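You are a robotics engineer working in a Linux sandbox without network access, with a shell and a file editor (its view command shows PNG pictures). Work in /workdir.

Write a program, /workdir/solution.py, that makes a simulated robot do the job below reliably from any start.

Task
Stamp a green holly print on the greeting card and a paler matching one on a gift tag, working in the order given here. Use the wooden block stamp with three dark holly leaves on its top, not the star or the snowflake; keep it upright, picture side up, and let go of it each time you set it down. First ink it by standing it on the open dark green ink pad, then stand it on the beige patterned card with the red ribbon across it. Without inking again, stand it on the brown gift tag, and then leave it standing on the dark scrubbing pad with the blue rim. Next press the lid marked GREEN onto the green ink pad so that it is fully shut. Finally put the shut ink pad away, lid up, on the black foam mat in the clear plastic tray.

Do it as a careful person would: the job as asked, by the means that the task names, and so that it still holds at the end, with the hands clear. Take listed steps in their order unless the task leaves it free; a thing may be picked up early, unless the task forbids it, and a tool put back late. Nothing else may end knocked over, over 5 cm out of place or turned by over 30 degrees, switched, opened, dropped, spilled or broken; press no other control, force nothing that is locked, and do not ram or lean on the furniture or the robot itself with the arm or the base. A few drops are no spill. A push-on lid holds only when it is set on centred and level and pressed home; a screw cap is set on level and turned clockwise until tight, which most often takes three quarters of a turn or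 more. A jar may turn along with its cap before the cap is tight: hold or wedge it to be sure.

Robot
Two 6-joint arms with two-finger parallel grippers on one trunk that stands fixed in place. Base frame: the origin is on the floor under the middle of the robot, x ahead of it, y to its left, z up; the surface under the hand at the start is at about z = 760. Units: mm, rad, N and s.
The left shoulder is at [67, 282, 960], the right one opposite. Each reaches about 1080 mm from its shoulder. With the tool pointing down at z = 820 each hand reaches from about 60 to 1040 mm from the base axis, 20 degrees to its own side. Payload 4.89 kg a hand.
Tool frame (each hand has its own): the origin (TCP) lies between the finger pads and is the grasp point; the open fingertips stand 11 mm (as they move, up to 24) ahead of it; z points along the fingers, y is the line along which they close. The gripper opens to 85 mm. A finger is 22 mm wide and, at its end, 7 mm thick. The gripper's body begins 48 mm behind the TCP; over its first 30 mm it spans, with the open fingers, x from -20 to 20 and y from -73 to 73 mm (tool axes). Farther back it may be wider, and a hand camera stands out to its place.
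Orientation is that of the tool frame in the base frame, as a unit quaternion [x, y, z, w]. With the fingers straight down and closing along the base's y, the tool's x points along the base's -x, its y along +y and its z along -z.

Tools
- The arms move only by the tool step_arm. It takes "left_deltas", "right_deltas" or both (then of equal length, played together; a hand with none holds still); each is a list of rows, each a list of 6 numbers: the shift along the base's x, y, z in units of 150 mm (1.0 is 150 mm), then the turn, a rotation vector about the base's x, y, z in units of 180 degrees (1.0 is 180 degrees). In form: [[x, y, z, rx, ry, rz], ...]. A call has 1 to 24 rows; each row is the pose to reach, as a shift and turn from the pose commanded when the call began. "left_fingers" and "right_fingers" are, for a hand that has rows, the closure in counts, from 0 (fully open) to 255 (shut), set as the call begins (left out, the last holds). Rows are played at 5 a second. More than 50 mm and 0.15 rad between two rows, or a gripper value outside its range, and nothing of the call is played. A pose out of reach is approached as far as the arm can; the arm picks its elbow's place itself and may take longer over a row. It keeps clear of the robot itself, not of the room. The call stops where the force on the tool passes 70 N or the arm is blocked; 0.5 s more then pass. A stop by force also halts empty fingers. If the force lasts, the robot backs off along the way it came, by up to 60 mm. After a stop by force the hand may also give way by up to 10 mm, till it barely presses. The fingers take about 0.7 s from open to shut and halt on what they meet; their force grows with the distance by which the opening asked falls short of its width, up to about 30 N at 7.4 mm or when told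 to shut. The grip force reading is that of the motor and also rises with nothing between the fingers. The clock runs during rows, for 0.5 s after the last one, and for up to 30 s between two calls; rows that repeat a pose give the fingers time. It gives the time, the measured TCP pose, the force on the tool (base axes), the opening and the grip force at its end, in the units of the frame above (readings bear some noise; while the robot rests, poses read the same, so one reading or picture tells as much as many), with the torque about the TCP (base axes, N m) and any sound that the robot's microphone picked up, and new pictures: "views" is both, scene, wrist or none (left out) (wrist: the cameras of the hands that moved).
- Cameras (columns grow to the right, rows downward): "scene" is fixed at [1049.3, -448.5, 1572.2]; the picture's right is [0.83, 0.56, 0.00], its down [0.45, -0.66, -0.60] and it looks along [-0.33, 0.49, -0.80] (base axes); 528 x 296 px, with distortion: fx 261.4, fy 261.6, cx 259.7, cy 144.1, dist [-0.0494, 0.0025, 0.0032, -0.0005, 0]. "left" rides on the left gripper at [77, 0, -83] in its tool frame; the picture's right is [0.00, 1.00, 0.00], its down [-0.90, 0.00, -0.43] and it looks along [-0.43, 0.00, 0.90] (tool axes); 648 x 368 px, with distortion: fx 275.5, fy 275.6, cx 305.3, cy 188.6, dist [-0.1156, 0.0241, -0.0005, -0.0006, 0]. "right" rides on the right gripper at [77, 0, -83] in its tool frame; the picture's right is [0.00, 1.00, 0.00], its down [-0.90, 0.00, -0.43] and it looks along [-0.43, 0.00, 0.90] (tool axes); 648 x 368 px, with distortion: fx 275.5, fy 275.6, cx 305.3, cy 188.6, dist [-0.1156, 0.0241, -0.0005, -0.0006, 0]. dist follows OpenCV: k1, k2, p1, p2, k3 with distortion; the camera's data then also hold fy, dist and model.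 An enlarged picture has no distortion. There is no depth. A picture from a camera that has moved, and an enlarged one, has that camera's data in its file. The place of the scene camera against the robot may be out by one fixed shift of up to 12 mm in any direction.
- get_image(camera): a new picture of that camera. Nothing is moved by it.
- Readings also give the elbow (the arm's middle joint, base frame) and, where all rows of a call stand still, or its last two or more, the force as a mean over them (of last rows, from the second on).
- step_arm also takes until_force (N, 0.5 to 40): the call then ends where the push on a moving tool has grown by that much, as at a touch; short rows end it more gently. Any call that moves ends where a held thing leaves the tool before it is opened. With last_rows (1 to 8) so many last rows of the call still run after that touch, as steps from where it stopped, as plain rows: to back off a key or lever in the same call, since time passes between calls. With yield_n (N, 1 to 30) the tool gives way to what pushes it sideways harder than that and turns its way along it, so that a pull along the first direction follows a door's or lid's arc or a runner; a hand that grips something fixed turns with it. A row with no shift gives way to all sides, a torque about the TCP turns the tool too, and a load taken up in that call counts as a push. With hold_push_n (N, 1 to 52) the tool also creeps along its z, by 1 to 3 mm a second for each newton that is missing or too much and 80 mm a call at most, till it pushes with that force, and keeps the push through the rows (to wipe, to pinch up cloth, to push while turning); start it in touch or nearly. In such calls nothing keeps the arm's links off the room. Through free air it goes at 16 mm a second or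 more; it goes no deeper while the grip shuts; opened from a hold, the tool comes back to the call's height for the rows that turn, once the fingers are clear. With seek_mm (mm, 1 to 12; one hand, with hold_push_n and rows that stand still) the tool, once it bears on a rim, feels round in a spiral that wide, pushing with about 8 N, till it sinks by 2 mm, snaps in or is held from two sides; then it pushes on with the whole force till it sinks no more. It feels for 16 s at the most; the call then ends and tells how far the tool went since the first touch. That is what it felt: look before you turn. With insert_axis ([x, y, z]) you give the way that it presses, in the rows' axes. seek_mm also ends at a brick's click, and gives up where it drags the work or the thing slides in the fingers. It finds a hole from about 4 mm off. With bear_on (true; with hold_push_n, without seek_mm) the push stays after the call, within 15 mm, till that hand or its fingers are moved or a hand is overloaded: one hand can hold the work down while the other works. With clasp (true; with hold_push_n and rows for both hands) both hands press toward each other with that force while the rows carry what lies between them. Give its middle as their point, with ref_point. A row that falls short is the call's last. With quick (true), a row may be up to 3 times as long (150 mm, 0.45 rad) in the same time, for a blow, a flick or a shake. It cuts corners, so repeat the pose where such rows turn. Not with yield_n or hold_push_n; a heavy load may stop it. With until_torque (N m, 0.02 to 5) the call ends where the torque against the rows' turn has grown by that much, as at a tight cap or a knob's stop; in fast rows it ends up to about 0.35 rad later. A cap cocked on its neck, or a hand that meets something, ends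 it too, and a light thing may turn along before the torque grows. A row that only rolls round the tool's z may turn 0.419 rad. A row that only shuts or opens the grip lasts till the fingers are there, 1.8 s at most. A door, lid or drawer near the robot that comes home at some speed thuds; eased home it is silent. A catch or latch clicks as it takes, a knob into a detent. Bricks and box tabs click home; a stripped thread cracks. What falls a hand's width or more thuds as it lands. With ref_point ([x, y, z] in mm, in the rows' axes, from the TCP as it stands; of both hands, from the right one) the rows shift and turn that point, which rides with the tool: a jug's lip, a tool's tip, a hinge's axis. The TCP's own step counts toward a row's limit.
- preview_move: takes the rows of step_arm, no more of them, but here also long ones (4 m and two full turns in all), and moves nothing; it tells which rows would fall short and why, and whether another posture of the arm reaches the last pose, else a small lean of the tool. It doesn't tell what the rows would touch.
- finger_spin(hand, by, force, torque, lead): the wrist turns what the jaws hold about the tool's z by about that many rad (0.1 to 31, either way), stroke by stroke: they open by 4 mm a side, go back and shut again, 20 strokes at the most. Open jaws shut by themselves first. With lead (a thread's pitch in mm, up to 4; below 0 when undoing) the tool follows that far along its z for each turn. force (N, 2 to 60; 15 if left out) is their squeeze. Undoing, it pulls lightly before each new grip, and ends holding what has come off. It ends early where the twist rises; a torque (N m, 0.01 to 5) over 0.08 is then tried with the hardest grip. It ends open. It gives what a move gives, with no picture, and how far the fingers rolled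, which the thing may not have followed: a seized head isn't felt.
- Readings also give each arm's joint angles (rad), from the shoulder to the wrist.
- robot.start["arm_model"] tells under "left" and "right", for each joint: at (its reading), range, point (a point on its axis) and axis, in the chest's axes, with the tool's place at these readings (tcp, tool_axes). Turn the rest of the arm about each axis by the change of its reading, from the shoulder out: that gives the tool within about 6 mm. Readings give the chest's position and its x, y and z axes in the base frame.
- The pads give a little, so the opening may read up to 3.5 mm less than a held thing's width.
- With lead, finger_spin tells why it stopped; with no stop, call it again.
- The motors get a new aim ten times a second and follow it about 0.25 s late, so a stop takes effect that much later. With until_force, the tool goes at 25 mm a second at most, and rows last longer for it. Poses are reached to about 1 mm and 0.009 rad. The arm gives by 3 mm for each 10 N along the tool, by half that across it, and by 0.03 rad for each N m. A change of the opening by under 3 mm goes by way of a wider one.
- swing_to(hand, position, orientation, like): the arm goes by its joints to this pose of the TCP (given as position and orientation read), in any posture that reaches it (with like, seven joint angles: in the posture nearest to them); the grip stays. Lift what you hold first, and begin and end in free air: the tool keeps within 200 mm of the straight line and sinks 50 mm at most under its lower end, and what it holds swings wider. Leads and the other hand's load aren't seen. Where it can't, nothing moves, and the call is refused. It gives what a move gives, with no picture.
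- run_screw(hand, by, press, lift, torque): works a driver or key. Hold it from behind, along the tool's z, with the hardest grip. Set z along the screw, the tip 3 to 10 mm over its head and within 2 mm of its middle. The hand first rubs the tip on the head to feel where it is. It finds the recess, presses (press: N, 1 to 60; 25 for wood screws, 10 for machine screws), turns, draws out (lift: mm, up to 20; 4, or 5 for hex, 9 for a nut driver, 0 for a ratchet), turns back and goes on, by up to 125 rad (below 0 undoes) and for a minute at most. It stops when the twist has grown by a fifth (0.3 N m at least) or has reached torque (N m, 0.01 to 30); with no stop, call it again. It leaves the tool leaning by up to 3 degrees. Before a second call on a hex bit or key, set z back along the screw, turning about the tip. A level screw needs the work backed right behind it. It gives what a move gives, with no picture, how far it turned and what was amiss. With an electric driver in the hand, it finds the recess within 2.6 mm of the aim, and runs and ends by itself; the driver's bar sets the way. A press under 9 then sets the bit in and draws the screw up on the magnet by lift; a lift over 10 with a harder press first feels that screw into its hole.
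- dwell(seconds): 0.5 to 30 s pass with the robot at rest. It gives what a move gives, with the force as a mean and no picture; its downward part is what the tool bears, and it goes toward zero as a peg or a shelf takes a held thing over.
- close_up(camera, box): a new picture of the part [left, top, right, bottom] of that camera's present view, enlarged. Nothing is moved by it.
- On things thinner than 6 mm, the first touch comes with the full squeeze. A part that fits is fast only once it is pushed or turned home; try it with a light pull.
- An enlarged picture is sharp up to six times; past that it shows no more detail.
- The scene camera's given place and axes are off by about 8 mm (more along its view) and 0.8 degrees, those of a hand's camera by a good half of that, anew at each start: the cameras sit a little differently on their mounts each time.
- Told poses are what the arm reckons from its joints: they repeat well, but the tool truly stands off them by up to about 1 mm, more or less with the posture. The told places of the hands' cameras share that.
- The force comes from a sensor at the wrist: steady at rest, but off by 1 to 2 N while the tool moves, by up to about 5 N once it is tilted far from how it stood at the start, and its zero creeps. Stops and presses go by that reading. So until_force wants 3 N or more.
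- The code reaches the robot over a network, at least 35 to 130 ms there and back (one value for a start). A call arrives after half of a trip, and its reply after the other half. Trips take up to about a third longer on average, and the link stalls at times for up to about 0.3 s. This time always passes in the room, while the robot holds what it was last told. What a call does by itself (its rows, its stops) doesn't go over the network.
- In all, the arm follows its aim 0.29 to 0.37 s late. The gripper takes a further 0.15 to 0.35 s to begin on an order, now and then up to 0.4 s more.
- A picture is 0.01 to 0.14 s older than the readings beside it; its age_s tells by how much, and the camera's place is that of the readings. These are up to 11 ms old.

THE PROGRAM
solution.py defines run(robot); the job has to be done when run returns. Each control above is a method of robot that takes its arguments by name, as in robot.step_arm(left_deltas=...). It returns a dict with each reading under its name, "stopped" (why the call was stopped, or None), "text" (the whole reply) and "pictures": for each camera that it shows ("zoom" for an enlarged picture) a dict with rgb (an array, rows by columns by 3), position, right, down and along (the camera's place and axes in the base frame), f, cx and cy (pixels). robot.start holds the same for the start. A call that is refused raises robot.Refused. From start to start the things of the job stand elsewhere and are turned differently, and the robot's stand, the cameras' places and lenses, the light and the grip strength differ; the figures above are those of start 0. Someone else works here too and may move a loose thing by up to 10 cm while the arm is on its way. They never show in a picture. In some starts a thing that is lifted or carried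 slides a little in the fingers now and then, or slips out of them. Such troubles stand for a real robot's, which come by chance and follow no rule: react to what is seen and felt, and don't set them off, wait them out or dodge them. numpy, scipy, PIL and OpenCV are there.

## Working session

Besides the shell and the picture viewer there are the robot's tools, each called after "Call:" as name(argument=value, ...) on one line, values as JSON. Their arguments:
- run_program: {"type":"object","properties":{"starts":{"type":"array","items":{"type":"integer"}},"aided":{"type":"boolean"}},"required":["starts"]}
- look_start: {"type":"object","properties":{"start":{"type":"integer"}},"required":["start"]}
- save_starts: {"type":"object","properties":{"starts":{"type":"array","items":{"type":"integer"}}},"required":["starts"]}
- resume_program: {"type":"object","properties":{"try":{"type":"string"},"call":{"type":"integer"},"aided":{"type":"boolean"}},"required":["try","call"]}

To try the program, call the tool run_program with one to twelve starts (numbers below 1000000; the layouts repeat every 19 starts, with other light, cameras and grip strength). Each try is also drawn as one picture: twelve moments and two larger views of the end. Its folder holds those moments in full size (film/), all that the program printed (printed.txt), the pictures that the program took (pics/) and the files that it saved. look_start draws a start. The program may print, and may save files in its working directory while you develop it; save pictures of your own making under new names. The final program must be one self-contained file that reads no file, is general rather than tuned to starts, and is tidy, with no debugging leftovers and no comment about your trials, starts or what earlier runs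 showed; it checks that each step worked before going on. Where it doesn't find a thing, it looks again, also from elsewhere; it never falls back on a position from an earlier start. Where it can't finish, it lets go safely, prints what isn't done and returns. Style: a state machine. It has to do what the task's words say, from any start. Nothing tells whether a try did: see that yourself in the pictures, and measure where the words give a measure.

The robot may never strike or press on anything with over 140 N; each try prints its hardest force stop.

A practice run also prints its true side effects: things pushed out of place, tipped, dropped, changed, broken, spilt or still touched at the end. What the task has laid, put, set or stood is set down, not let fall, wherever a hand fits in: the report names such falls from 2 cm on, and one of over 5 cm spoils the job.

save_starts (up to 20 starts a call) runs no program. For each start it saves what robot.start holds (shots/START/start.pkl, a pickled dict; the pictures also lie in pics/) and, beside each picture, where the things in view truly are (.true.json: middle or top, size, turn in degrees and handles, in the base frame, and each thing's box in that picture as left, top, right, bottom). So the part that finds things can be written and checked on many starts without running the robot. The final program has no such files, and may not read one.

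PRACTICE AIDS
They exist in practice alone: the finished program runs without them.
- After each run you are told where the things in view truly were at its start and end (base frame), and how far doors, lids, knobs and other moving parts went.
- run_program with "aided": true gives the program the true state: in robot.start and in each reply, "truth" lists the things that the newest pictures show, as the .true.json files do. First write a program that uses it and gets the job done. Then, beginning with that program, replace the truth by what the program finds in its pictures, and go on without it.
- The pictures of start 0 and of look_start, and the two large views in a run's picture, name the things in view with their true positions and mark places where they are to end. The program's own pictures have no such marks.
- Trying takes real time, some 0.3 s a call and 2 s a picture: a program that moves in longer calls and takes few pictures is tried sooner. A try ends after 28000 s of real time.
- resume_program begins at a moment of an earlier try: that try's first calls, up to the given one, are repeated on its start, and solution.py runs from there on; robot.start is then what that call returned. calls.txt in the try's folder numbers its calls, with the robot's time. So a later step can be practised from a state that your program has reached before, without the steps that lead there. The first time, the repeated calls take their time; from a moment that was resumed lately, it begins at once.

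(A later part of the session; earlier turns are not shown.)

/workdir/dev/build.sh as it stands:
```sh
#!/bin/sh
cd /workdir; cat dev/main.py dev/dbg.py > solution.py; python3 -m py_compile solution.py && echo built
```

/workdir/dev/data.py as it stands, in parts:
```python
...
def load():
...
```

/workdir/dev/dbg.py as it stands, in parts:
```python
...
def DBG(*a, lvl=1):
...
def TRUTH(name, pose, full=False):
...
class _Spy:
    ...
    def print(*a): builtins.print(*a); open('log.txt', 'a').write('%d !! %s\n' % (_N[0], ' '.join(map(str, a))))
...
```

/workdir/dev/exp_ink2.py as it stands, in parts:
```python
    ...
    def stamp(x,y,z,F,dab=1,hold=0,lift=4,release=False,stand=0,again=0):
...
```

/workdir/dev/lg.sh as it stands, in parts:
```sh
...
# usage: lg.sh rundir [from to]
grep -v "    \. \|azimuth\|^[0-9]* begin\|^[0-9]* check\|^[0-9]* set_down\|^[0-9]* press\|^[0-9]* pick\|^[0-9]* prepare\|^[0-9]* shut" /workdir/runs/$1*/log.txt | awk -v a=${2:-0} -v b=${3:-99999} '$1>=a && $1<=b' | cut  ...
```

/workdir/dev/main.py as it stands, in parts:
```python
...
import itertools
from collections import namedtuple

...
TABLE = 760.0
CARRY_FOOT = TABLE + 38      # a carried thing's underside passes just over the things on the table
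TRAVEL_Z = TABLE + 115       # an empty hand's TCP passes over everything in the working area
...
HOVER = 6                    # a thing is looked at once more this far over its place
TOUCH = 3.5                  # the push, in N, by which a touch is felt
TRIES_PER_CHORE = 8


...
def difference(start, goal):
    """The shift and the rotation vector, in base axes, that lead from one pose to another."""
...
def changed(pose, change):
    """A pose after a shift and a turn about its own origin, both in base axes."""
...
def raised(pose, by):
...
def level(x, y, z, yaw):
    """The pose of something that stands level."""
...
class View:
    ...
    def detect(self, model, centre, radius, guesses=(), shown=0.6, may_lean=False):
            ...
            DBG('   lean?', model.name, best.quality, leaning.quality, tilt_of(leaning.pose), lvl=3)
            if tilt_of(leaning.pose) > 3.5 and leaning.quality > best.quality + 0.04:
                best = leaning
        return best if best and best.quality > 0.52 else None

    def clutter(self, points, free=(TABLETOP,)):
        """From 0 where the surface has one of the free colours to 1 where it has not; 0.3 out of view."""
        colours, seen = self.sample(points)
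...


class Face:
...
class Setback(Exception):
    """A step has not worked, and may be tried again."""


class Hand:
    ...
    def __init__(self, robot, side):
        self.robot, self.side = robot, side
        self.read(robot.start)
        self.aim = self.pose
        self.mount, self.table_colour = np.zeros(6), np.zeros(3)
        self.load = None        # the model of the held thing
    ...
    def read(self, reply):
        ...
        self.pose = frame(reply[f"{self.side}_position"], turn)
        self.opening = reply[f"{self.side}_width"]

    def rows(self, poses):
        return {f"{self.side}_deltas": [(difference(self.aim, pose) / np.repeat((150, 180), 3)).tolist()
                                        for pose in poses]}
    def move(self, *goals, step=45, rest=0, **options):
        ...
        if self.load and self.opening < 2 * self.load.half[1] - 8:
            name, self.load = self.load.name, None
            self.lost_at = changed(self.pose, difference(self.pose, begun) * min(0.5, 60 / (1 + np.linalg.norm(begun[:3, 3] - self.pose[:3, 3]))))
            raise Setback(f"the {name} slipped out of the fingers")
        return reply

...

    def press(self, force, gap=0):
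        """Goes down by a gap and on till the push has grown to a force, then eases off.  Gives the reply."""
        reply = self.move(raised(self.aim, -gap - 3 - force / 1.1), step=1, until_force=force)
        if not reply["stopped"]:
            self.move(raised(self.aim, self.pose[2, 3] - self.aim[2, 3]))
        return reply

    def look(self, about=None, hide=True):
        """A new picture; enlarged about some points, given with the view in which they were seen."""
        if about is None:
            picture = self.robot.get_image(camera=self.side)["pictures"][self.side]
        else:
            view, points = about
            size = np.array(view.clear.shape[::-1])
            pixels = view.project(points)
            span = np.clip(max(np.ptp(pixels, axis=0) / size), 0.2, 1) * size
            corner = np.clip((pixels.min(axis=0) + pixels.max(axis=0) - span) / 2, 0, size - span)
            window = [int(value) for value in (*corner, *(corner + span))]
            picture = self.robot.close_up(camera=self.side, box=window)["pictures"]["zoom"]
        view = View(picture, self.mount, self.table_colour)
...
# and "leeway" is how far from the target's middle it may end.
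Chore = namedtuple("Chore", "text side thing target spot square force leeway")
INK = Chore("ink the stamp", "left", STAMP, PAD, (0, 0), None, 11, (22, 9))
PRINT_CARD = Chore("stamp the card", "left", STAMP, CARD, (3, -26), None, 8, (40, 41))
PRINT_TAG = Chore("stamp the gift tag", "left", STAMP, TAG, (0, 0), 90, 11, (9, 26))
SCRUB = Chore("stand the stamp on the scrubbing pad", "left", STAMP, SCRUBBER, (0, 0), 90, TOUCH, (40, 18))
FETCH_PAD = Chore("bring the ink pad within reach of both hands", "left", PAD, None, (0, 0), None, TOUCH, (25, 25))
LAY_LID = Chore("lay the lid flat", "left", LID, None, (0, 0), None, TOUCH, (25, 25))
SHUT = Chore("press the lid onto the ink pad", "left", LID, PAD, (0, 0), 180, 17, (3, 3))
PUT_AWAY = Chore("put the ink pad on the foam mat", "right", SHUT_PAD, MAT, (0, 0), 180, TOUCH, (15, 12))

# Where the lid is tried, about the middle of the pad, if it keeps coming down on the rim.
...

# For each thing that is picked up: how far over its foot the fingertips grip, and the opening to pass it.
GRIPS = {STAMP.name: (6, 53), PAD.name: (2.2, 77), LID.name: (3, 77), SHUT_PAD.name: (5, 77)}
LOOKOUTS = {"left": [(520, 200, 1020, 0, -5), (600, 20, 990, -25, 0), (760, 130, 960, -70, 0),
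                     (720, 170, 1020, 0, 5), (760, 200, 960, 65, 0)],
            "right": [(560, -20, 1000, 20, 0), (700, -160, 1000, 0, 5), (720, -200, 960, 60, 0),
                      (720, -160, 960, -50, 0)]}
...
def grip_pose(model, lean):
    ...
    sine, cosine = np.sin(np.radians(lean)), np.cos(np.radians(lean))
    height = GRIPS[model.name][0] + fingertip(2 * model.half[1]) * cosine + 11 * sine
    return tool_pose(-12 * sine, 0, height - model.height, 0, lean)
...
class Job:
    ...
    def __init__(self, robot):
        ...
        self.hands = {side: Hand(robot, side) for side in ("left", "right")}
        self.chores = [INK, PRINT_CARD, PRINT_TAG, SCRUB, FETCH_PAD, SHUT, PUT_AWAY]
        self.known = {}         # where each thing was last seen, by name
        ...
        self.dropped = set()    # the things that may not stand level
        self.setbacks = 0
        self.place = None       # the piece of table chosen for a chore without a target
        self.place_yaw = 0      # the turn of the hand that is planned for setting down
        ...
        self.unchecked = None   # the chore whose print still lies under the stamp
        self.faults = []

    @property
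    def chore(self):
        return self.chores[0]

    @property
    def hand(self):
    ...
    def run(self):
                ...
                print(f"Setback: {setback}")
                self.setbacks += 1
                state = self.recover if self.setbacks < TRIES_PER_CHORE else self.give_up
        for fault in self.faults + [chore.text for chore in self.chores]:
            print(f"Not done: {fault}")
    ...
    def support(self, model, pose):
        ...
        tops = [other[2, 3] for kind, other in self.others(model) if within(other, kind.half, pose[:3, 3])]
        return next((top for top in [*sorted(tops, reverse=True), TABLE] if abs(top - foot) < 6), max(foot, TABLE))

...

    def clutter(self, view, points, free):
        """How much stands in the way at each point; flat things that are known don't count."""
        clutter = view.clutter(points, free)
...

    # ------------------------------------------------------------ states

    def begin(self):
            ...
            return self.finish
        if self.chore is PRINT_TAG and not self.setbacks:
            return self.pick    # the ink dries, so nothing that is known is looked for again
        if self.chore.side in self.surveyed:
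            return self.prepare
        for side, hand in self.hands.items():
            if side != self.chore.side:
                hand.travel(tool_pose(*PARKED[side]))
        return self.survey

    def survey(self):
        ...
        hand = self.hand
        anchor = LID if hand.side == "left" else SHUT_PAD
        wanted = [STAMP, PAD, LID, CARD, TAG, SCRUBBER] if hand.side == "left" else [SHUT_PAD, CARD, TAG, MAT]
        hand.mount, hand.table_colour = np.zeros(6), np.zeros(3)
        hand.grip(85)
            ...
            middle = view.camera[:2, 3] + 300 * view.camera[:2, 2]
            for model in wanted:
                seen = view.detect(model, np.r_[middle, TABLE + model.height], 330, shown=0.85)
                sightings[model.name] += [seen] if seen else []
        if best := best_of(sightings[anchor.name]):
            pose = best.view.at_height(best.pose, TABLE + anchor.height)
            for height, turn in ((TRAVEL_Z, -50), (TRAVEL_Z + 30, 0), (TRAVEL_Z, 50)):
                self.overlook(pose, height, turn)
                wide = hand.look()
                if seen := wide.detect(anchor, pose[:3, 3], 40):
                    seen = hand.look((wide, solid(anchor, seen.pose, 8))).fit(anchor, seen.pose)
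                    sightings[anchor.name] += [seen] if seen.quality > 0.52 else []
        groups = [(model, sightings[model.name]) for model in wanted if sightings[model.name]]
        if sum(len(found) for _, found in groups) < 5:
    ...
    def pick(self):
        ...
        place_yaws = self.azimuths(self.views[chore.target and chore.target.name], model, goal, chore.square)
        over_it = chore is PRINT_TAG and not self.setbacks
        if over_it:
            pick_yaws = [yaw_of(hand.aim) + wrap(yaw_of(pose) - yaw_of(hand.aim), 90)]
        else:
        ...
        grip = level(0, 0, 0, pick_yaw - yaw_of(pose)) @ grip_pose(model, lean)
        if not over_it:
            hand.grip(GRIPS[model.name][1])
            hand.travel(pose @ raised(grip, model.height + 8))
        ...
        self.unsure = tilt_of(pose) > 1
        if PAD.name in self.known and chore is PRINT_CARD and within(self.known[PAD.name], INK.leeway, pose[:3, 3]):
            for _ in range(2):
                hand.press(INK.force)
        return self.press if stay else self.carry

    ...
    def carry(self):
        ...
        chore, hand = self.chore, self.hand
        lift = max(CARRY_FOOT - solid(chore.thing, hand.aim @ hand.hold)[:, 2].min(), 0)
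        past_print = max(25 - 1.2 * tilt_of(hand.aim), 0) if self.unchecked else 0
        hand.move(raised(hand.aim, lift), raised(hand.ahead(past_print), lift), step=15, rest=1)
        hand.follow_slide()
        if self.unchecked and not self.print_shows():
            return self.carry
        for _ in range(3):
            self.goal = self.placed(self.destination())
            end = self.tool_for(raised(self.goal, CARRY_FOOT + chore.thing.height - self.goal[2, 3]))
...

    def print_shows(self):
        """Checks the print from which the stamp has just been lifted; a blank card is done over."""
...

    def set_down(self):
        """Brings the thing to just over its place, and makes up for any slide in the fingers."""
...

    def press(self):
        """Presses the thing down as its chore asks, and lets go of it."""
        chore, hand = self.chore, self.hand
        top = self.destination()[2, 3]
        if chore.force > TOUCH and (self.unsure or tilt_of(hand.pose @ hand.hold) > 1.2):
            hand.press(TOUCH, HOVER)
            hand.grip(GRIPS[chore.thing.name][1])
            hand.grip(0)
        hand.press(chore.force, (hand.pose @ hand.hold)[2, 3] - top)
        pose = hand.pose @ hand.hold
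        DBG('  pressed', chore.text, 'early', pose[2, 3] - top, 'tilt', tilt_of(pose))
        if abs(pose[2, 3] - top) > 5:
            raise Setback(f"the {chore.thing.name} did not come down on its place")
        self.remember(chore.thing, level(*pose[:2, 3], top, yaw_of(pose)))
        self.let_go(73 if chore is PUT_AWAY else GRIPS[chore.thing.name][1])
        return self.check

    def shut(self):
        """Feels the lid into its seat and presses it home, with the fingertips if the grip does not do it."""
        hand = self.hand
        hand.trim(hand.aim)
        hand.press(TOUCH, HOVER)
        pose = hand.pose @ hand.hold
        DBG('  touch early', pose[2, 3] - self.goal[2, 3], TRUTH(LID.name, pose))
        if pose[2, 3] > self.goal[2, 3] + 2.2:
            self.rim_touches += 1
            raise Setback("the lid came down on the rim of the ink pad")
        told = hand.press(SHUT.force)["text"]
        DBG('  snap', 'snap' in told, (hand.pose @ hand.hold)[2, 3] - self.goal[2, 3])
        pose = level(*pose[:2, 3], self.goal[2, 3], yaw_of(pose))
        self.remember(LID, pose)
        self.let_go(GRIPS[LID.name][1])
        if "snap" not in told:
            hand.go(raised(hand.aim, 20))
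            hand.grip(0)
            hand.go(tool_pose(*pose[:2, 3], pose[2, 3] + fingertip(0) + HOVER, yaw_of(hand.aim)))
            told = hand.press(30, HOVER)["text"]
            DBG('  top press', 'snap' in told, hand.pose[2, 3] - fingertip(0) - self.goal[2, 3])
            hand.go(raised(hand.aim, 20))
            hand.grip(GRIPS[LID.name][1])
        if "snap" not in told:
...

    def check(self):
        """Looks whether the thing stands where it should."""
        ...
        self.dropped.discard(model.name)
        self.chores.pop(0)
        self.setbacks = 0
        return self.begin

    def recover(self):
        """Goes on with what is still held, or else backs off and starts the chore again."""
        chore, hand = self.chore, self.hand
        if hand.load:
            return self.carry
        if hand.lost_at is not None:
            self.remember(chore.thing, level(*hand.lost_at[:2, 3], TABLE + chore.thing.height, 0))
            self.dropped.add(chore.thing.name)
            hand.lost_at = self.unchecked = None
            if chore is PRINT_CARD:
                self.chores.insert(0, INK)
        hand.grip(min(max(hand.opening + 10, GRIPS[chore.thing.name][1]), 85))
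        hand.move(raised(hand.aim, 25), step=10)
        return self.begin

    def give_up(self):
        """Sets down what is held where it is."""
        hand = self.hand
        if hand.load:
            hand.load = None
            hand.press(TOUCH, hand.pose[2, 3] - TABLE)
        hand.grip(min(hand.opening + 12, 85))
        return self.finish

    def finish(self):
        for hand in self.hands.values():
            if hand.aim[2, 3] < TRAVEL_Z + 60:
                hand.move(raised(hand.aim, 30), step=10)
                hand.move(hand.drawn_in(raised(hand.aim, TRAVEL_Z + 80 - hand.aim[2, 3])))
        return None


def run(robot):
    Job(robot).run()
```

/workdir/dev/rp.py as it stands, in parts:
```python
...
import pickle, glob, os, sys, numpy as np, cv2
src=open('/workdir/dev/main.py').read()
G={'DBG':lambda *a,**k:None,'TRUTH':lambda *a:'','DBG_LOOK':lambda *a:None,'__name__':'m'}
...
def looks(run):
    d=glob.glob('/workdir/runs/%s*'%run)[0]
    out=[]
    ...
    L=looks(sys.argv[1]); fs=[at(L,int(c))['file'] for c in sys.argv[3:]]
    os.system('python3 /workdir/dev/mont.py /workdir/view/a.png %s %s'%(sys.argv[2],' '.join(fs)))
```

```bash
cd /workdir; cp dev/main.py dev/main_v1.py; python3 - <<'E'
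s=open('dev/main.py').read()
def rep(a,b,n=1):
    global s
    assert s.count(a)==n,(a,s.count(a))
    s=s.replace(a,b)
rep("from collections import namedtuple","from collections import Counter, namedtuple")
rep("""TRIES_PER_CHORE = 8
""","""STIFFNESS = 2.6              # the most that the push grows, in N, for each mm that the arm is sent deeper
TRIES_PER_CHORE = 8
""")
rep("""            if tilt_of(leaning.pose) > 3.5 and leaning.quality > best.quality + 0.04:
""","""            if tilt_of(leaning.pose) > 140 / model.half[0] and leaning.quality > best.quality - 0.03:
""")
rep("""        self.robot, self.side = robot, side
        self.read(robot.start)
""","""        self.robot, self.side = robot, side
        self.heard = set()      # the sounds of a lid that have come since this was last cleared
        self.read(robot.start)
""")
rep("""        self.opening = reply[f"{self.side}_width"]
""","""        self.opening = reply[f"{self.side}_width"]
        self.push = reply[f"{self.side}_wrist_force"][2]
        self.heard |= {sound for sound in ("snap", "pop") if sound in reply.get("text", "")}
""")
rep("""            name, self.load = self.load.name, None
            self.lost_at = changed(self.pose, difference(self.pose, begun) * min(0.5, 60 / (1 + np.linalg.norm(begun[:3, 3] - self.pose[:3, 3]))))
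""","""            name, self.load = self.load.name, None
            back = difference(self.pose, begun)
            self.lost_at = changed(self.pose, back * min(0.5, 100 / (1 + np.linalg.norm(back[:3]))))
""")
rep('''    def press(self, force, gap=0):
        """Goes down by a gap and on till the push has grown to a force, then eases off.  Gives the reply."""
        reply = self.move(raised(self.aim, -gap - 3 - force / 1.1), step=1, until_force=force)
        if not reply["stopped"]:
            self.move(raised(self.aim, self.pose[2, 3] - self.aim[2, 3]))
        return reply
''','''    def press(self, force, gap=0):
        """Goes down by a gap and on till the push has grown to about a force, then eases off."""
        if not self.move(raised(self.aim, -gap - 3 - force / 1.1), step=1, until_force=force)["stopped"]:
            self.ease_off()

    def bear(self, force, gap=0):
        """Presses more exactly: adds to the push by steps that are each measured at rest, then eases off."""
        free, missing = self.push, force
        for _ in range(6):
            self.move(raised(self.aim, -gap - missing / STIFFNESS), step=3, rest=1)
            gap, missing = 0, force - (self.push - free)
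            if missing < 0.8:
                break
        DBG('  bear', force - missing)
        self.ease_off()

    def ease_off(self):
        self.move(raised(self.aim, self.pose[2, 3] - self.aim[2, 3]))
''')
rep('''Chore = namedtuple("Chore", "text side thing target spot square force leeway")
INK = Chore("ink the stamp", "left", STAMP, PAD, (0, 0), None, 11, (22, 9))
PRINT_CARD = Chore("stamp the card", "left", STAMP, CARD, (3, -26), None, 8, (40, 41))
PRINT_TAG = Chore("stamp the gift tag", "left", STAMP, TAG, (0, 0), 90, 11, (9, 26))
SCRUB = Chore("stand the stamp on the scrubbing pad", "left", STAMP, SCRUBBER, (0, 0), 90, TOUCH, (40, 18))
FETCH_PAD = Chore("bring the ink pad within reach of both hands", "left", PAD, None, (0, 0), None, TOUCH, (25, 25))
LAY_LID = Chore("lay the lid flat", "left", LID, None, (0, 0), None, TOUCH, (25, 25))
SHUT = Chore("press the lid onto the ink pad", "left", LID, PAD, (0, 0), 180, 17, (3, 3))
PUT_AWAY = Chore("put the ink pad on the foam mat", "right", SHUT_PAD, MAT, (0, 0), 180, TOUCH, (15, 12))
''','''Chore = namedtuple("Chore", "text thing target spot square force leeway")
INK = Chore("ink the stamp", STAMP, PAD, (0, 0), None, 11, (22, 9))
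PRINT_CARD = Chore("stamp the card", STAMP, CARD, (3, -26), None, 9.5, (40, 41))
PRINT_TAG = Chore("stamp the gift tag", STAMP, TAG, (0, 0), 90, 12.5, (9, 26))
SCRUB = Chore("stand the stamp on the scrubbing pad", STAMP, SCRUBBER, (0, 0), 90, TOUCH, (40, 18))
FETCH_PAD = Chore("bring the ink pad within reach of both hands", PAD, None, (0, 0), None, TOUCH, (25, 25))
LAY_LID = Chore("lay the lid flat on the table", LID, None, (0, 0), None, TOUCH, (25, 25))
SHUT = Chore("press the lid onto the ink pad", LID, PAD, (0, 0), 180, 17, (3, 3))
PUT_AWAY = Chore("put the ink pad on the foam mat", SHUT_PAD, MAT, (0, 0), 180, TOUCH, (15, 12))

DABS = 3                     # each time that the stamp is stood on the felt, it takes up more ink
FAINTEST_PRINT = 0.05        # the least step in log brightness that counts as a print
''')
rep('''# For each thing that is picked up: how far over its foot the fingertips grip, and the opening to pass it.
GRIPS = {STAMP.name: (6, 53), PAD.name: (2.2, 77), LID.name: (3, 77), SHUT_PAD.name: (5, 77)}
''','''# For each thing that is picked up: how far over its foot the fingertips grip, and the opening to pass it.
# The shut pad is held by its lid alone, since a squeeze across the joint can spring it open.
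Grip = namedtuple("Grip", "height opening")
GRIPS = {STAMP.name: Grip(6, 53), PAD.name: Grip(2.2, 77), LID.name: Grip(3, 77), SHUT_PAD.name: Grip(9, 75)}
''')
rep("GRIPS[model.name][0]","GRIPS[model.name].height")
rep("GRIPS[model.name][1]","GRIPS[model.name].opening")
rep('''        self.chores = [INK,''','''        self.hand = self.hands["left"]      # only the right hand reaches the tray; it takes over at the end
        self.chores = [INK,''')
rep("        self.setbacks = 0\n        self.place = None","        self.setbacks = Counter()\n        self.place = None")
rep('''    @property
    def hand(self):
        return self.hands[self.chore.side]

''','')
rep('''                self.setbacks += 1
                state = self.recover if self.setbacks < TRIES_PER_CHORE else self.give_up
''','''                self.setbacks[self.chore.text] += 1
                state = self.recover if self.setbacks[self.chore.text] < TRIES_PER_CHORE else self.give_up
''')
rep('''        if self.chore is PRINT_TAG and not self.setbacks:
            return self.pick    # the ink dries, so nothing that is known is looked for again
        if self.chore.side in self.surveyed:
            return self.prepare
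        for side, hand in self.hands.items():
            if side != self.chore.side:
                hand.travel(tool_pose(*PARKED[side]))
        return self.survey
''','''        if self.in_haste():
            return self.pick
        if self.chore is PUT_AWAY:
            self.hand = self.hands["right"]
        if self.hand.side in self.surveyed:
            return self.prepare
        for side, hand in self.hands.items():
            if hand is not self.hand:
                hand.travel(tool_pose(*PARKED[side]))
        return self.survey
''')
rep('''    # ------------------------------------------------------------ states
''','''    def in_haste(self):
        """Ink dries, so the stamp goes from the card to the tag without a new look round."""
        return self.chore is PRINT_TAG and not self.setbacks[PRINT_TAG.text]

    # ------------------------------------------------------------ states
''')
rep('''        anchor = LID if hand.side == "left" else SHUT_PAD
        wanted = [STAMP, PAD, LID, CARD, TAG, SCRUBBER] if hand.side == "left" else [SHUT_PAD, CARD, TAG, MAT]
''','''        wanted = [LID, SCRUBBER, PAD, CARD, STAMP, TAG] if hand.side == "left" else [SHUT_PAD, MAT, CARD, TAG]
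''')
rep('''        if best := best_of(sightings[anchor.name]):
            pose = best.view.at_height(best.pose, TABLE + anchor.height)
            for height, turn in ((TRAVEL_Z, -50), (TRAVEL_Z + 30, 0), (TRAVEL_Z, 50)):
                self.overlook(pose, height, turn)
                wide = hand.look()
                if seen := wide.detect(anchor, pose[:3, 3], 40):
                    seen = hand.look((wide, solid(anchor, seen.pose, 8))).fit(anchor, seen.pose)
                    sightings[anchor.name] += [seen] if seen.quality > 0.52 else []
''','''        for model in wanted:
            if best := best_of(sightings[model.name]):
                self.remember(model, best.view.at_height(best.pose, TABLE + model.height))
            if model.name in self.known:
                near = self.near_sightings(model)
                sightings[model.name] += near
                if len(near) > 1:
                    break
''')
rep('''    def clutter(self, view, points, free):
''','''    def near_sightings(self, model):
        """Close-ups of a thing from three sides."""
        sightings, pose = [], self.known[model.name]
        for height, turn in ((TRAVEL_Z, -50), (TRAVEL_Z + 30, 0), (TRAVEL_Z, 50)):
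            self.overlook(pose, height, turn)
            wide = self.hand.look()
            if seen := wide.detect(model, pose[:3, 3], 110):
                sightings.append(self.hand.look((wide, solid(model, seen.pose, 8))).fit(model, seen.pose))
        return [seen for seen in sightings if seen.quality > 0.52]

    def clutter(self, view, points, free):
''')
rep('''        over_it = chore is PRINT_TAG and not self.setbacks
        if over_it:
''','''        if self.in_haste():
''')
rep("        if not over_it:\n","        if not self.in_haste():\n")
rep('''        if PAD.name in self.known and chore is PRINT_CARD and within(self.known[PAD.name], INK.leeway, pose[:3, 3]):
            for _ in range(2):
                hand.press(INK.force)
''','')
rep('''        lift = max(CARRY_FOOT - solid(chore.thing, hand.aim @ hand.hold)[:, 2].min(), 0)
        past_print = max(25 - 1.2 * tilt_of(hand.aim), 0) if self.unchecked else 0
        hand.move(raised(hand.aim, lift), raised(hand.ahead(past_print), lift), step=15, rest=1)
        hand.follow_slide()
        if self.unchecked and not self.print_shows():
            return self.carry
        for _ in range(3):
''','''        self.listen()
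        start = hand.aim
        lift = max(CARRY_FOOT - solid(chore.thing, start @ hand.hold)[:, 2].min(), 0)
        past_print = max(25 - 1.2 * tilt_of(start), 0) if self.unchecked else 0
        hand.move(raised(start, lift), raised(hand.ahead(past_print), lift), step=15, rest=1)
        hand.follow_slide()
        if self.unchecked:
            self.check_print(raised(start, HOVER))
        for _ in range(3):
''')
a=s.index("    def print_shows(self):"); b=s.index("    def set_down(self):")
s=s[:a]+'''    def check_print(self, back):
        """Looks at the print from which the stamp has just been lifted; for a blank, it goes back and starts over."""
        chore, self.unchecked = self.unchecked, None
        hand, pose = self.hand, raised(self.known[STAMP.name], -STAMP.height)
        strength = hand.look((hand.look(), apply(pose, block(26, 26)))).print_strength(pose)
        DBG('  print', chore.text, 100 * strength)
        if strength < FAINTEST_PRINT and self.setbacks[chore.text] > 1:
            self.faults.append(f"{chore.text}: no print shows")
        elif strength < FAINTEST_PRINT:
            hand.go(back, step=15)
            self.put_down()
            self.chores.insert(0, chore)
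            self.blank = True
            raise Setback(f"no print shows on the {chore.target.name}")

    def listen(self):
        if self.chore is PUT_AWAY and "pop" in self.hand.heard:
            raise Setback("the lid has come off the ink pad")

'''+s[b:]
rep('''    def clutter(self, points, free=(TABLETOP,)):
''','''    def print_strength(self, pose):
        """By how much the leaves of a print at about this pose are darker than the paper round them."""
        shifts = box(np.arange(-5, 5.1), np.arange(-5, 5.1))[:, None]
        shades = []
        for _, _, points in STAMP.areas:
            colours, seen = self.sample(apply(pose, points) + shifts)
            shades.append(np.ma.median(np.ma.masked_array(colours[..., 0], ~seen), axis=1))
        return (shades[0] - shades[1]).filled(np.inf).max()

    def clutter(self, points, free=(TABLETOP,)):
''')
a=s.index("    def press(self):"); b=s.index("    def check(self):")
s=s[:a]+'''    def press(self):
        """Presses the thing down as its chore asks, and lets go of it."""
        chore, hand = self.chore, self.hand
        top = self.destination()[2, 3]
        if chore.force == TOUCH or self.unsure or tilt_of(hand.pose @ hand.hold) > 1.2:
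            hand.press(TOUCH, (hand.pose @ hand.hold)[2, 3] - top)
            if chore.force > TOUCH:
                self.regrip()
        for dab in range(DABS if chore is INK else int(chore.force > TOUCH)):
            if dab:
                self.regrip()
                hand.move(raised(hand.aim, HOVER), rest=1)
            hand.bear(chore.force, (hand.pose @ hand.hold)[2, 3] - top)
        pose = hand.pose @ hand.hold
        DBG('  pressed', chore.text, 'early', pose[2, 3] - top, 'tilt', tilt_of(pose))
        if chore is PUT_AWAY and pose[2, 3] < top - 4:
            hand.heard.add("pop")
        self.listen()
        if abs(pose[2, 3] - top) > 5:
            raise Setback(f"the {chore.thing.name} did not come down on its place")
        self.remember(chore.thing, level(*pose[:2, 3], top, yaw_of(pose)))
        self.let_go()
        return self.check

    def shut(self):
        """Feels the lid into its seat and presses it home, with the fingertips if the grip does not do it."""
        hand = self.hand
        hand.heard.clear()
        hand.trim(hand.aim)
        hand.press(TOUCH, HOVER)
        pose = hand.pose @ hand.hold
        DBG('  touch early', pose[2, 3] - self.goal[2, 3], TRUTH(LID.name, pose))
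        if pose[2, 3] > self.goal[2, 3] + 2.2:
            self.rim_touches += 1
            raise Setback("the lid came down on the rim of the ink pad")
        hand.press(SHUT.force)
        DBG('  snap', hand.heard, (hand.pose @ hand.hold)[2, 3] - self.goal[2, 3])
        pose = level(*pose[:2, 3], self.goal[2, 3], yaw_of(pose))
        self.remember(LID, pose)
        self.let_go()
        if hand.heard != {"snap"} and not self.press_from_above(pose):
            self.lid_is_loose = True
            raise Setback("the lid has not snapped on")
        self.remember(SHUT_PAD, pose)
        del self.known[LID.name], self.known[PAD.name]
        return self.check

    def press_from_above(self, pose):
        """Presses on the middle of the lid with the shut fingers; tells whether it went home."""
        hand = self.hand
        hand.heard.clear()
        hand.go(raised(hand.aim, 20))
        hand.grip(0)
        hand.go(tool_pose(*pose[:2, 3], pose[2, 3] + fingertip(0) + HOVER, yaw_of(hand.aim)), rest=1)
        hand.press(30, HOVER)
        proud = hand.pose[2, 3] - fingertip(0) - pose[2, 3]
        DBG('  top press', hand.heard, proud)
        hand.go(raised(hand.aim, 20))
        hand.grip(GRIPS[LID.name].opening)
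        return "snap" in hand.heard or proud < 0.6

    def regrip(self):
        """Lets go of the thing where it stands and takes it again."""
        self.hand.grip(GRIPS[self.hand.load.name].opening)
        self.hand.grip(0)

    def let_go(self):
        hand = self.hand
        model, hand.load = hand.load, None
        hand.grip(GRIPS[model.name].opening)
        hand.go(raised(hand.aim, model.height + 8), step=20, rest=1)

    def put_down(self):
        """Lowers the held thing onto whatever is under it, and lets go."""
        hand = self.hand
        hand.press(TOUCH, solid(hand.load, hand.pose @ hand.hold)[:, 2].min() - TABLE + 8)
        self.remember(hand.load, hand.pose @ hand.hold)
        self.let_go()

'''+s[b:]
rep('''        self.chores.pop(0)
        self.setbacks = 0
''','''        self.chores.pop(0)
''')
a=s.index("    def recover(self):"); b=s.index("    def finish(self):")
s=s[:a]+'''    def recover(self):
        """Goes on with what is still held, or else backs off and starts the chore again."""
        chore, hand = self.chore, self.hand
        if hand.lost_at is not None:
            self.remember(chore.thing, level(*hand.lost_at[:2, 3], TABLE + chore.thing.height, 0))
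            self.dropped.add(chore.thing.name)
            hand.lost_at = self.unchecked = None
        if chore is PUT_AWAY and "pop" in hand.heard:
            return self.reopen
        if hand.load:
            return self.carry
        self.back_off()
        if self.blank and chore is PRINT_CARD:
            self.chores.insert(0, INK)
        if self.lid_is_loose:
            self.dropped.add(LID.name)
            self.chores.insert(0, LAY_LID)
        self.blank = self.lid_is_loose = False
        return self.begin

    def reopen(self):
        """Takes note that the ink pad is open again, so that its lid is laid aside and pressed on anew."""
        pad = self.known[SHUT_PAD.name]
        if self.hand.load:
            self.put_down()
        self.back_off()
        self.hand.heard.clear()
        self.remember(PAD, raised(pad, PAD.height - SHUT_PAD.height))
        self.remember(LID, self.known.pop(SHUT_PAD.name))
        self.dropped.add(LID.name)
        self.chores[:0] = [LAY_LID, SHUT]
        return self.begin

    def back_off(self):
        hand = self.hand
        hand.grip(np.clip(hand.opening + 6, GRIPS[self.chore.thing.name].opening, 85))
        hand.move(raised(hand.aim, 25), step=10)

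    def give_up(self):
        """Sets down what is held where it is."""
        if self.hand.load:
            self.put_down()
        self.back_off()
        return self.finish

'''+s[b:]
rep('''        self.faults = []
''','''        self.blank = self.lid_is_loose = False
        self.faults = []
''')
open('dev/main.py','w').write(s)
E
dev/build.sh
```

```text
built
```

```bash
cd /workdir; python3 - <<'E'
s=open('dev/main.py').read()
def rep(a,b,n=1):
    global s
    assert s.count(a)==n,(a,s.count(a))
    s=s.replace(a,b)
rep('''    """A step has not worked, and may be tried again."""
''','''    """A step has not worked.  Its chore may be tried again, after the chores that have to come first."""

    def __init__(self, text, first=()):
        super().__init__(text)
        self.first = first
''')
rep('''                self.setbacks[self.chore.text] += 1
                state = self.recover if self.setbacks[self.chore.text] < TRIES_PER_CHORE else self.give_up
        for fault in self.faults + [chore.text for chore in self.chores]:
            print(f"Not done: {fault}")
''','''                state = self.after(setback, state)
        for fault in self.faults + [chore.text for chore in self.chores]:
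            print(f"Not done: {fault}")

    def after(self, setback, state):
        """The state that follows a setback."""
        if state in (self.give_up, self.finish):
            return self.finish if state == self.give_up else None
        self.setbacks[self.chore.text] += 1
        if self.setbacks[self.chore.text] >= TRIES_PER_CHORE:
            return self.give_up
        self.chores[:0] = getattr(setback, "first", ())
        return self.recover
''')
rep('''            self.blank = True
            raise Setback(f"no print shows on the {chore.target.name}")
''','''            raise Setback(f"no print shows on the {chore.target.name}", first=[INK] if chore is PRINT_CARD else [])
''')
rep('''            self.lid_is_loose = True
            raise Setback("the lid has not snapped on")
''','''            self.dropped.add(LID.name)
            raise Setback("the lid has not snapped on", first=[LAY_LID])
''')
rep('''        if self.blank and chore is PRINT_CARD:
            self.chores.insert(0, INK)
        if self.lid_is_loose:
            self.dropped.add(LID.name)
            self.chores.insert(0, LAY_LID)
        self.blank = self.lid_is_loose = False
''','')
rep("        self.blank = self.lid_is_loose = False\n","")
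rep("if abs(top - foot) < 6)","if abs(top - foot) < 4.5)")
open('dev/main.py','w').write(s)
E
dev/build.sh
```

```text
built
```

Call:
run_program(starts=[2,19,8,9], aided=true)

```text
start 2: the program ran to its end; ended at 312 s after 304 calls; force stops 0; side effects: none; picture: runs/025_start2/film.png
truly, at the start (base frame, mm): holly stamp middle [742.0, 306.0, 772.0], turned 120.0 degrees; green ink pad middle [897.0, 201.0, 768.0], turned 89.0 degrees; acetate card front middle [845.0, -32.0, 761.0], turned -137.0 degrees; kraft gift tag middle [516.0, 201.0, 760.0], turned -82.0 degrees; stamp scrubbing pad middle [594.0, 92.0, 767.0], turned 8.0 degrees; black foam stamping mat middle [805.0, -235.0, 770.0], turned -103.0 degrees; felt ink blender middle [532.0, 400.0, 793.0], turned -90.0 degrees; snowflake stamp middle [400.0, 400.0, 772.0], turned -90.0 degrees; star stamp middle [400.0, 300.0, 772.0], turned -90.0 degrees; eraser middle [530.0, 490.0, 766.0], turned -70.0 degrees; cream gift tag middle [535.0, -90.0, 760.0], turned 7.0 degrees; stamping platform lid middle [680.0, 440.0, 780.0], turned to -0.2 degrees (shut 0.0, open 115.0); greeting cling stamp middle [675.0, 440.0, 775.0], turned -90.0 degrees; pearl sticker sheet middle [699.0, -108.0, 760.0], turned -100.0 degrees; square stamp block middle [640.0, 215.0, 766.0], turned -99.0 degrees; stamping platform middle [680.0, 440.0, 772.0], turned -90.0 degrees
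truly, at the end (base frame, mm): holly stamp middle [593.0, 92.0, 787.0], turned -173.0 degrees; green ink pad middle [805.0, -235.0, 784.0], turned -13.0 degrees; acetate card front middle [845.0, -32.0, 761.0], turned -137.0 degrees; kraft gift tag middle [515.0, 201.0, 760.0], turned -82.0 degrees; stamp scrubbing pad middle [594.0, 92.0, 767.0], turned 8.0 degrees; black foam stamping mat middle [805.0, -235.0, 770.0], turned -103.0 degrees; green ink pad lid middle [805.0, -235.0, 789.0], turned 167.0 degrees; clear plastic tray middle [820.0, -238.0, 775.0], turned -104.0 degrees; red pearl sticker middle [716.0, -133.0, 762.0], turned -90.0 degrees; red pearl sticker middle [718.0, -123.0, 762.0], turned -90.0 degrees; red pearl sticker middle [721.0, -112.0, 762.0], turned -90.0 degrees; red pearl sticker middle [722.0, -101.0, 762.0], turned -90.0 degrees; red pearl sticker middle [724.0, -91.0, 762.0], turned -90.0 degrees; pearl sticker sheet middle [699.0, -108.0, 760.0], turned -100.0 degrees; seal press lever middle [852.0, -455.0, 830.0], turned to 24.0 degrees (shut 24.0, open 0.0); red pearl sticker middle [726.0, -80.0, 762.0], turned -90.0 degrees
truly, parts that move: stamping platform lid turns from 0 (shut) to 115 (open) degrees: -0.2 at the start, -0.2 to -0.2 on the way, -0.2 at the end; stamp cleaner pump slides from 0 (shut) to 6 (open) mm: -0 at the start, -0 to -0 on the way, -0 at the end; heat tool switch slides from 0 (shut) to 8 (open) mm: 0 at the start, 0 to 0 on the way, 0 at the end; seal press lever turns from 24 (shut) to 0 (open) degrees: 24 at the start, 24 to 24 on the way, 24 at the end

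start 19: the program ran to its end; ended at 331 s after 346 calls; force stops 0; side effects: none; picture: runs/025_start19/film.png
truly, at the start (base frame, mm): holly stamp middle [638.0, 332.0, 772.0], turned -83.0 degrees; green ink pad middle [955.0, 214.0, 768.0], turned -90.0 degrees; acetate card front middle [945.0, -32.0, 761.0], turned -137.0 degrees; kraft gift tag middle [755.0, 89.0, 760.0], turned -88.0 degrees; stamp scrubbing pad middle [651.0, 35.0, 767.0], turned 100.0 degrees; black foam stamping mat middle [905.0, -235.0, 770.0], turned -103.0 degrees; felt ink blender middle [632.0, 400.0, 793.0], turned -90.0 degrees; scalloped stamp block middle [480.0, -100.0, 772.0], turned -90.0 degrees; square stamp block middle [740.0, 215.0, 766.0], turned -99.0 degrees; star stamp middle [500.0, 300.0, 772.0], turned -90.0 degrees; cream gift tag middle [635.0, -90.0, 760.0], turned 7.0 degrees; snowflake stamp middle [500.0, 400.0, 772.0], turned -90.0 degrees; stamping platform lid middle [780.0, 440.0, 780.0], turned to -0.2 degrees (shut 0.0, open 115.0); greeting cling stamp middle [775.0, 440.0, 775.0], turned -90.0 degrees; eraser middle [630.0, 490.0, 766.0], turned -70.0 degrees; stamping platform middle [780.0, 440.0, 772.0], turned -90.0 degrees
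truly, at the end (base frame, mm): holly stamp middle [651.0, 34.0, 787.0], turned 10.0 degrees; green ink pad middle [904.0, -235.0, 784.0], turned -14.0 degrees; acetate card front middle [945.0, -31.0, 761.0], turned -137.0 degrees; kraft gift tag middle [755.0, 88.0, 760.0], turned -87.0 degrees; stamp scrubbing pad middle [651.0, 35.0, 767.0], turned 100.0 degrees; black foam stamping mat middle [905.0, -235.0, 770.0], turned -103.0 degrees; green ink pad lid middle [904.0, -235.0, 789.0], turned -13.0 degrees; clear plastic tray middle [920.0, -238.0, 775.0], turned -104.0 degrees; red pearl sticker middle [817.0, -133.0, 762.0], turned -90.0 degrees; red pearl sticker middle [818.0, -122.0, 762.0], turned -90.0 degrees; red pearl sticker middle [806.0, -131.0, 762.0], turned -90.0 degrees; red pearl sticker middle [821.0, -112.0, 762.0], turned -90.0 degrees; red pearl sticker middle [808.0, -120.0, 762.0], turned -90.0 degrees; red pearl sticker middle [823.0, -101.0, 762.0], turned -90.0 degrees; red pearl sticker middle [810.0, -110.0, 762.0], turned -90.0 degrees; red pearl sticker middle [797.0, -119.0, 762.0], turned -90.0 degrees
truly, parts that move: stamping platform lid turns from 0 (shut) to 115 (open) degrees: -0.2 at the start, -0.2 to -0.2 on the way, -0.2 at the end; heat tool switch slides from 0 (shut) to 8 (open) mm: 0 at the start, 0 to 0 on the way, 0 at the end; stamp cleaner pump slides from 0 (shut) to 6 (open) mm: -0 at the start, -0 to -0 on the way, -0 at the end; seal press lever turns from 24 (shut) to 0 (open) degrees: 24 at the start, 24 to 24 on the way, 24 at the end; tag punch lever turns from 24 (shut) to 0 (open) degrees: 24 at the start, 24 to 24 on the way, 24 at the end

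start 8: the program ran to its end; ended at 339 s after 339 calls; force stops 0; side effects: none; picture: runs/025_start8/film.png
truly, at the start (base frame, mm): holly stamp middle [562.0, 208.0, 772.0], turned 21.0 degrees; green ink pad middle [840.0, 185.0, 768.0], turned -97.0 degrees; acetate card front middle [845.0, -82.0, 761.0], turned -137.0 degrees; kraft gift tag middle [670.0, 30.0, 760.0], turned 0.0 degrees; stamp scrubbing pad middle [530.0, 20.0, 767.0], turned -55.0 degrees; black foam stamping mat middle [805.0, -285.0, 770.0], turned -103.0 degrees; pearl sticker sheet middle [699.0, -158.0, 760.0], turned -100.0 degrees; gem sticker sheet middle [685.0, -88.0, 760.0], turned -72.0 degrees; gold border sticker middle [703.0, -84.0, 761.0], turned -72.0 degrees; cream gift tag middle [535.0, -140.0, 760.0], turned 7.0 degrees; felt ink blender middle [532.0, 350.0, 793.0], turned -90.0 degrees; clear plastic tray middle [820.0, -288.0, 775.0], turned -104.0 degrees; stamping platform lid middle [680.0, 390.0, 780.0], turned to -0.2 degrees (shut 0.0, open 115.0); greeting cling stamp middle [675.0, 390.0, 775.0], turned -90.0 degrees; stamping platform middle [680.0, 390.0, 772.0], turned -90.0 degrees; white card blank middle [553.0, -385.0, 760.0], turned 1.0 degrees
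truly, at the end (base frame, mm): holly stamp middle [530.0, 20.0, 787.0], turned 35.0 degrees; green ink pad middle [805.0, -284.0, 784.0], turned -13.0 degrees; acetate card front middle [846.0, -81.0, 761.0], turned -137.0 degrees; kraft gift tag middle [670.0, 29.0, 760.0], turned 0.0 degrees; stamp scrubbing pad middle [530.0, 20.0, 767.0], turned -55.0 degrees; black foam stamping mat middle [805.0, -285.0, 770.0], turned -103.0 degrees; green ink pad lid middle [805.0, -284.0, 789.0], turned -13.0 degrees; clear plastic tray middle [820.0, -288.0, 775.0], turned -104.0 degrees; red pearl sticker middle [717.0, -183.0, 762.0], turned -90.0 degrees; red pearl sticker middle [719.0, -172.0, 762.0], turned -90.0 degrees; red pearl sticker middle [707.0, -181.0, 762.0], turned -90.0 degrees; red pearl sticker middle [721.0, -162.0, 762.0], turned -90.0 degrees; red pearl sticker middle [708.0, -170.0, 762.0], turned -90.0 degrees; red pearl sticker middle [723.0, -151.0, 762.0], turned -90.0 degrees; red pearl sticker middle [710.0, -160.0, 762.0], turned -90.0 degrees; red pearl sticker middle [725.0, -140.0, 762.0], turned -90.0 degrees
truly, parts that move: stamping platform lid turns from 0 (shut) to 115 (open) degrees: -0.2 at the start, -0.2 to -0.2 on the way, -0.2 at the end; embossing machine crank turns from 0 (shut) to 360 (open) degrees: 0 at the start, 0 to 0 on the way, 0 at the end; stamp cleaner pump slides from 0 (shut) to 6 (open) mm: -0 at the start, -0 to -0 on the way, -0 at the end; seal press lever turns from 24 (shut) to 0 (open) degrees: 24 at the start, 24 to 24 on the way, 24 at the end; tag punch lever turns from 24 (shut) to 0 (open) degrees: 24 at the start, 24 to 24 on the way, 24 at the end

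start 9: the program ran to its end; ended at 325 s after 335 calls; force stops 0; side effects: none; picture: runs/025_start9/film.png
truly, at the start (base frame, mm): holly stamp middle [755.0, 46.0, 772.0], turned 28.0 degrees; green ink pad middle [915.0, 160.0, 768.0], turned 161.0 degrees; acetate card front middle [895.0, -81.0, 761.0], turned -137.0 degrees; kraft gift tag middle [658.0, -166.0, 760.0], turned -10.0 degrees; stamp scrubbing pad middle [644.0, 28.0, 767.0], turned 90.0 degrees; black foam stamping mat middle [855.0, -285.0, 770.0], turned -103.0 degrees; square stamp block middle [690.0, 165.0, 766.0], turned -99.0 degrees; felt ink blender middle [582.0, 350.0, 793.0], turned -90.0 degrees; green ink pad lid middle [800.0, 160.0, 766.0], turned -90.0 degrees; stamping platform lid middle [730.0, 390.0, 780.0], turned to -0.2 degrees (shut 0.0, open 115.0); scalloped stamp block middle [430.0, -150.0, 772.0], turned -90.0 degrees; greeting cling stamp middle [725.0, 390.0, 775.0], turned -90.0 degrees; star stamp middle [450.0, 250.0, 772.0], turned -90.0 degrees; cream gift tag middle [585.0, -140.0, 760.0], turned 7.0 degrees; stamping platform middle [730.0, 390.0, 772.0], turned -90.0 degrees; snowflake stamp middle [450.0, 350.0, 772.0], turned -90.0 degrees
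truly, at the end (base frame, mm): holly stamp middle [643.0, 28.0, 787.0], turned -1.0 degrees; green ink pad middle [855.0, -285.0, 784.0], turned 167.0 degrees; acetate card front middle [895.0, -82.0, 761.0], turned -137.0 degrees; kraft gift tag middle [658.0, -166.0, 760.0], turned -10.0 degrees; stamp scrubbing pad middle [644.0, 28.0, 767.0], turned 90.0 degrees; black foam stamping mat middle [855.0, -285.0, 770.0], turned -103.0 degrees; green ink pad lid middle [855.0, -285.0, 789.0], turned -13.0 degrees; clear plastic tray middle [870.0, -287.0, 775.0], turned -104.0 degrees; red pearl sticker middle [766.0, -183.0, 762.0], turned -90.0 degrees; red pearl sticker middle [768.0, -172.0, 762.0], turned -90.0 degrees; red pearl sticker middle [756.0, -181.0, 762.0], turned -90.0 degrees; red pearl sticker middle [771.0, -162.0, 762.0], turned -90.0 degrees; red pearl sticker middle [758.0, -170.0, 762.0], turned -90.0 degrees; red pearl sticker middle [772.0, -151.0, 762.0], turned -90.0 degrees; red pearl sticker middle [760.0, -160.0, 762.0], turned -90.0 degrees; seal press lever middle [902.0, -505.0, 830.0], turned to 24.0 degrees (shut 24.0, open 0.0)
truly, parts that move: stamping platform lid turns from 0 (shut) to 115 (open) degrees: -0.2 at the start, -0.2 to -0.2 on the way, -0.2 at the end; stamp cleaner pump slides from 0 (shut) to 6 (open) mm: -0 at the start, -0 to -0 on the way, -0 at the end; embossing machine crank turns from 0 (shut) to 360 (open) degrees: 0 at the start, 0 to 0 on the way, 0 at the end; seal press lever turns from 24 (shut) to 0 (open) degrees: 24 at the start, 24 to 24 on the way, 24 at the end; tag punch lever turns from 24 (shut) to 0 (open) degrees: 24 at the start, 24 to 24 on the way, 24 at the end
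```

```bash
cd /workdir; cat > dev/sum.py <<'E'
import sys,re,glob,os
for d in sorted(sum([glob.glob('/workdir/runs/%s*'%a) for a in sys.argv[1:]],[]),key=lambda d:(d.split('/')[-1][:3],int(d.split('start')[-1]))):
    t=open(d+'/log.txt').read()
    F=lambda p:re.findall(p,t)
    print(os.path.basename(d),'bear',' '.join('%.0f'%float(x) for x in F(r'bear (\S+)')),'| print',[round(float(x)) if x!='inf' else x for x in F(r'print stamp.*? (\S+)\n')],
      '| touch',F(r'touch early (\S+ err .*?\])'),'snap',F(r"snap (\S+ \S+)"),F(r'top press (.*)'),'| lean',''.join('%s,'%x for x in F(r'lean (\d+) yaws')), 'room',F(r'free .*\] (\d+)'))
    low=[(c,k,n.strip()[:9],q) for c,k,n,q in F(r'(\d+)   (still|spot|hold) ([a-z ]+).*?q (\S+)') if float(q)<{'still':0.5,'spot':0.65,'hold':0.55}[k]]
    if low: print('    low',' '.join('%s:%s %s %s;'%x for x in low))
    big=[(c,k,n.strip()[:9],x,y,a) for c,k,n,x,y,a in F(r'(\d+)   (still|spot|hold) ([a-z ]+).*?err \[(\S+) (\S+)\] (\S+)') if max(abs(float(x)),abs(float(y)))>2.2 or abs(float(a))>2.5]
    if big: print('    err',' '.join('%s:%s %s %s %s %s;'%x for x in big))
    sl=[(c,v,l) for c,v,l in F(r'(\d+)   slide \[(.*?)\] like (\S+)') if float(l)<0.8 or max(abs(float(x)) for x in v.split())>1]
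    if sl: print('    slides',sl)
    for x in F(r'(\d+ !! .*|\d+   not seen.*)'): print('   ',x)
E
python3 dev/sum.py 025
cat > dev/prints.py <<'E'
import sys; sys.path.insert(0,'/workdir/dev')
from rp import *
import re
ims=[]
for d in sorted(sum([glob.glob('/workdir/runs/%s*'%a) for a in sys.argv[1:]],[])):
    L=looks(os.path.basename(d))
    for c in re.findall(r'(\d+)   print',open(d+'/log.txt').read()):
        im=cv2.resize(cv2.imread(at(L,int(c))['file']),None,fx=.5,fy=.5,interpolation=cv2.INTER_AREA)
        im=cv2.resize(im,(324,184)); cv2.putText(im,d.split('start')[-1],(2,14),0,.5,(0,255,255)); ims.append(im)
while len(ims)%4: ims.append(ims[0]*0)
cv2.imwrite('/workdir/view/a.png',np.vstack([np.hstack(ims[i:i+4]) for i in range(0,len(ims),4)]))
E
python3 dev/prints.py 025
```

```text
025_start2 bear 12 10 12 10 13 | print [51, 24] | touch ['1.30 err [-0.18 -0.34]'] snap ["{'snap'} 0.20"] [] | lean 0,0,0,0,0,0,0, room ['81']
    low 104:still card 0.39; 246:still shut ink  0.47; 301:still shut ink  0.41;
    err 193:still ink pad -0.07 -3.81 -0.1;
    slides [('202', '0.26 0.03 0.36', '0.59'), ('205', '0.33 0.05 0.70', '0.57')]
025_start8 bear 11 12 10 10 13 | print [47, 20] | touch ['1.00 err [0.66 0.33]'] snap ["{'snap'} -0.20"] [] | lean 0,0,0,0,0,0,0, room ['80']
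    low 103:still card 0.33; 323:still shut ink  0.32;
    err 333:spot shut ink  0.07 2.26 -0.3;
    slides [('101', '-0.74 1.66 -0.53', '0.91'), ('124', '0.56 2.14 1.03', '0.94'), ('219', '-0.06 0.41 0.16', '0.61'), ('222', '-0.35 0.72 0.10', '0.46'), ('225', '-0.28 0.48 0.39', '0.42')]
    108   not seen card
    121   not seen card
    326   not seen shut ink pad
    329   not seen shut ink pad
    336   not seen shut ink pad
025_start9 bear 10 12 11 10 13 | print [56, 28] | touch ['1.00 err [1.80 -0.71]'] snap ["{'snap'} -0.30"] [] | lean 0,12,12,0,0,0,0, room ['81']
    low 37:still holly sta 0.43; 319:still shut ink  0.32;
    slides [('46', '0.75 -0.84 1.17', '0.92'), ('218', '-0.08 0.27 -0.04', '0.61'), ('221', '-0.20 0.43 -0.19', '0.68'), ('224', '-0.13 0.28 -0.12', '0.69')]
    77   not seen gift tag
    322   not seen shut ink pad
    325   not seen shut ink pad
    332   not seen shut ink pad
025_start19 bear 11 10 11 9 13 | print [45, 22] | touch ['1.50 err [0.15 0.74]'] snap ["{'snap'} 0.10"] [] | lean 6,18,12,0,6,0,0, room ['80']
    low 329:still shut ink  0.31;
    slides [('222', '-0.20 0.50 -0.43', '0.71'), ('225', '-0.52 0.83 -0.41', '0.57'), ('228', '-0.59 0.88 -0.41', '0.55')]
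    293   not seen foam mat
    332   not seen shut ink pad
    336   not seen shut ink pad
    343   not seen shut ink pad
```

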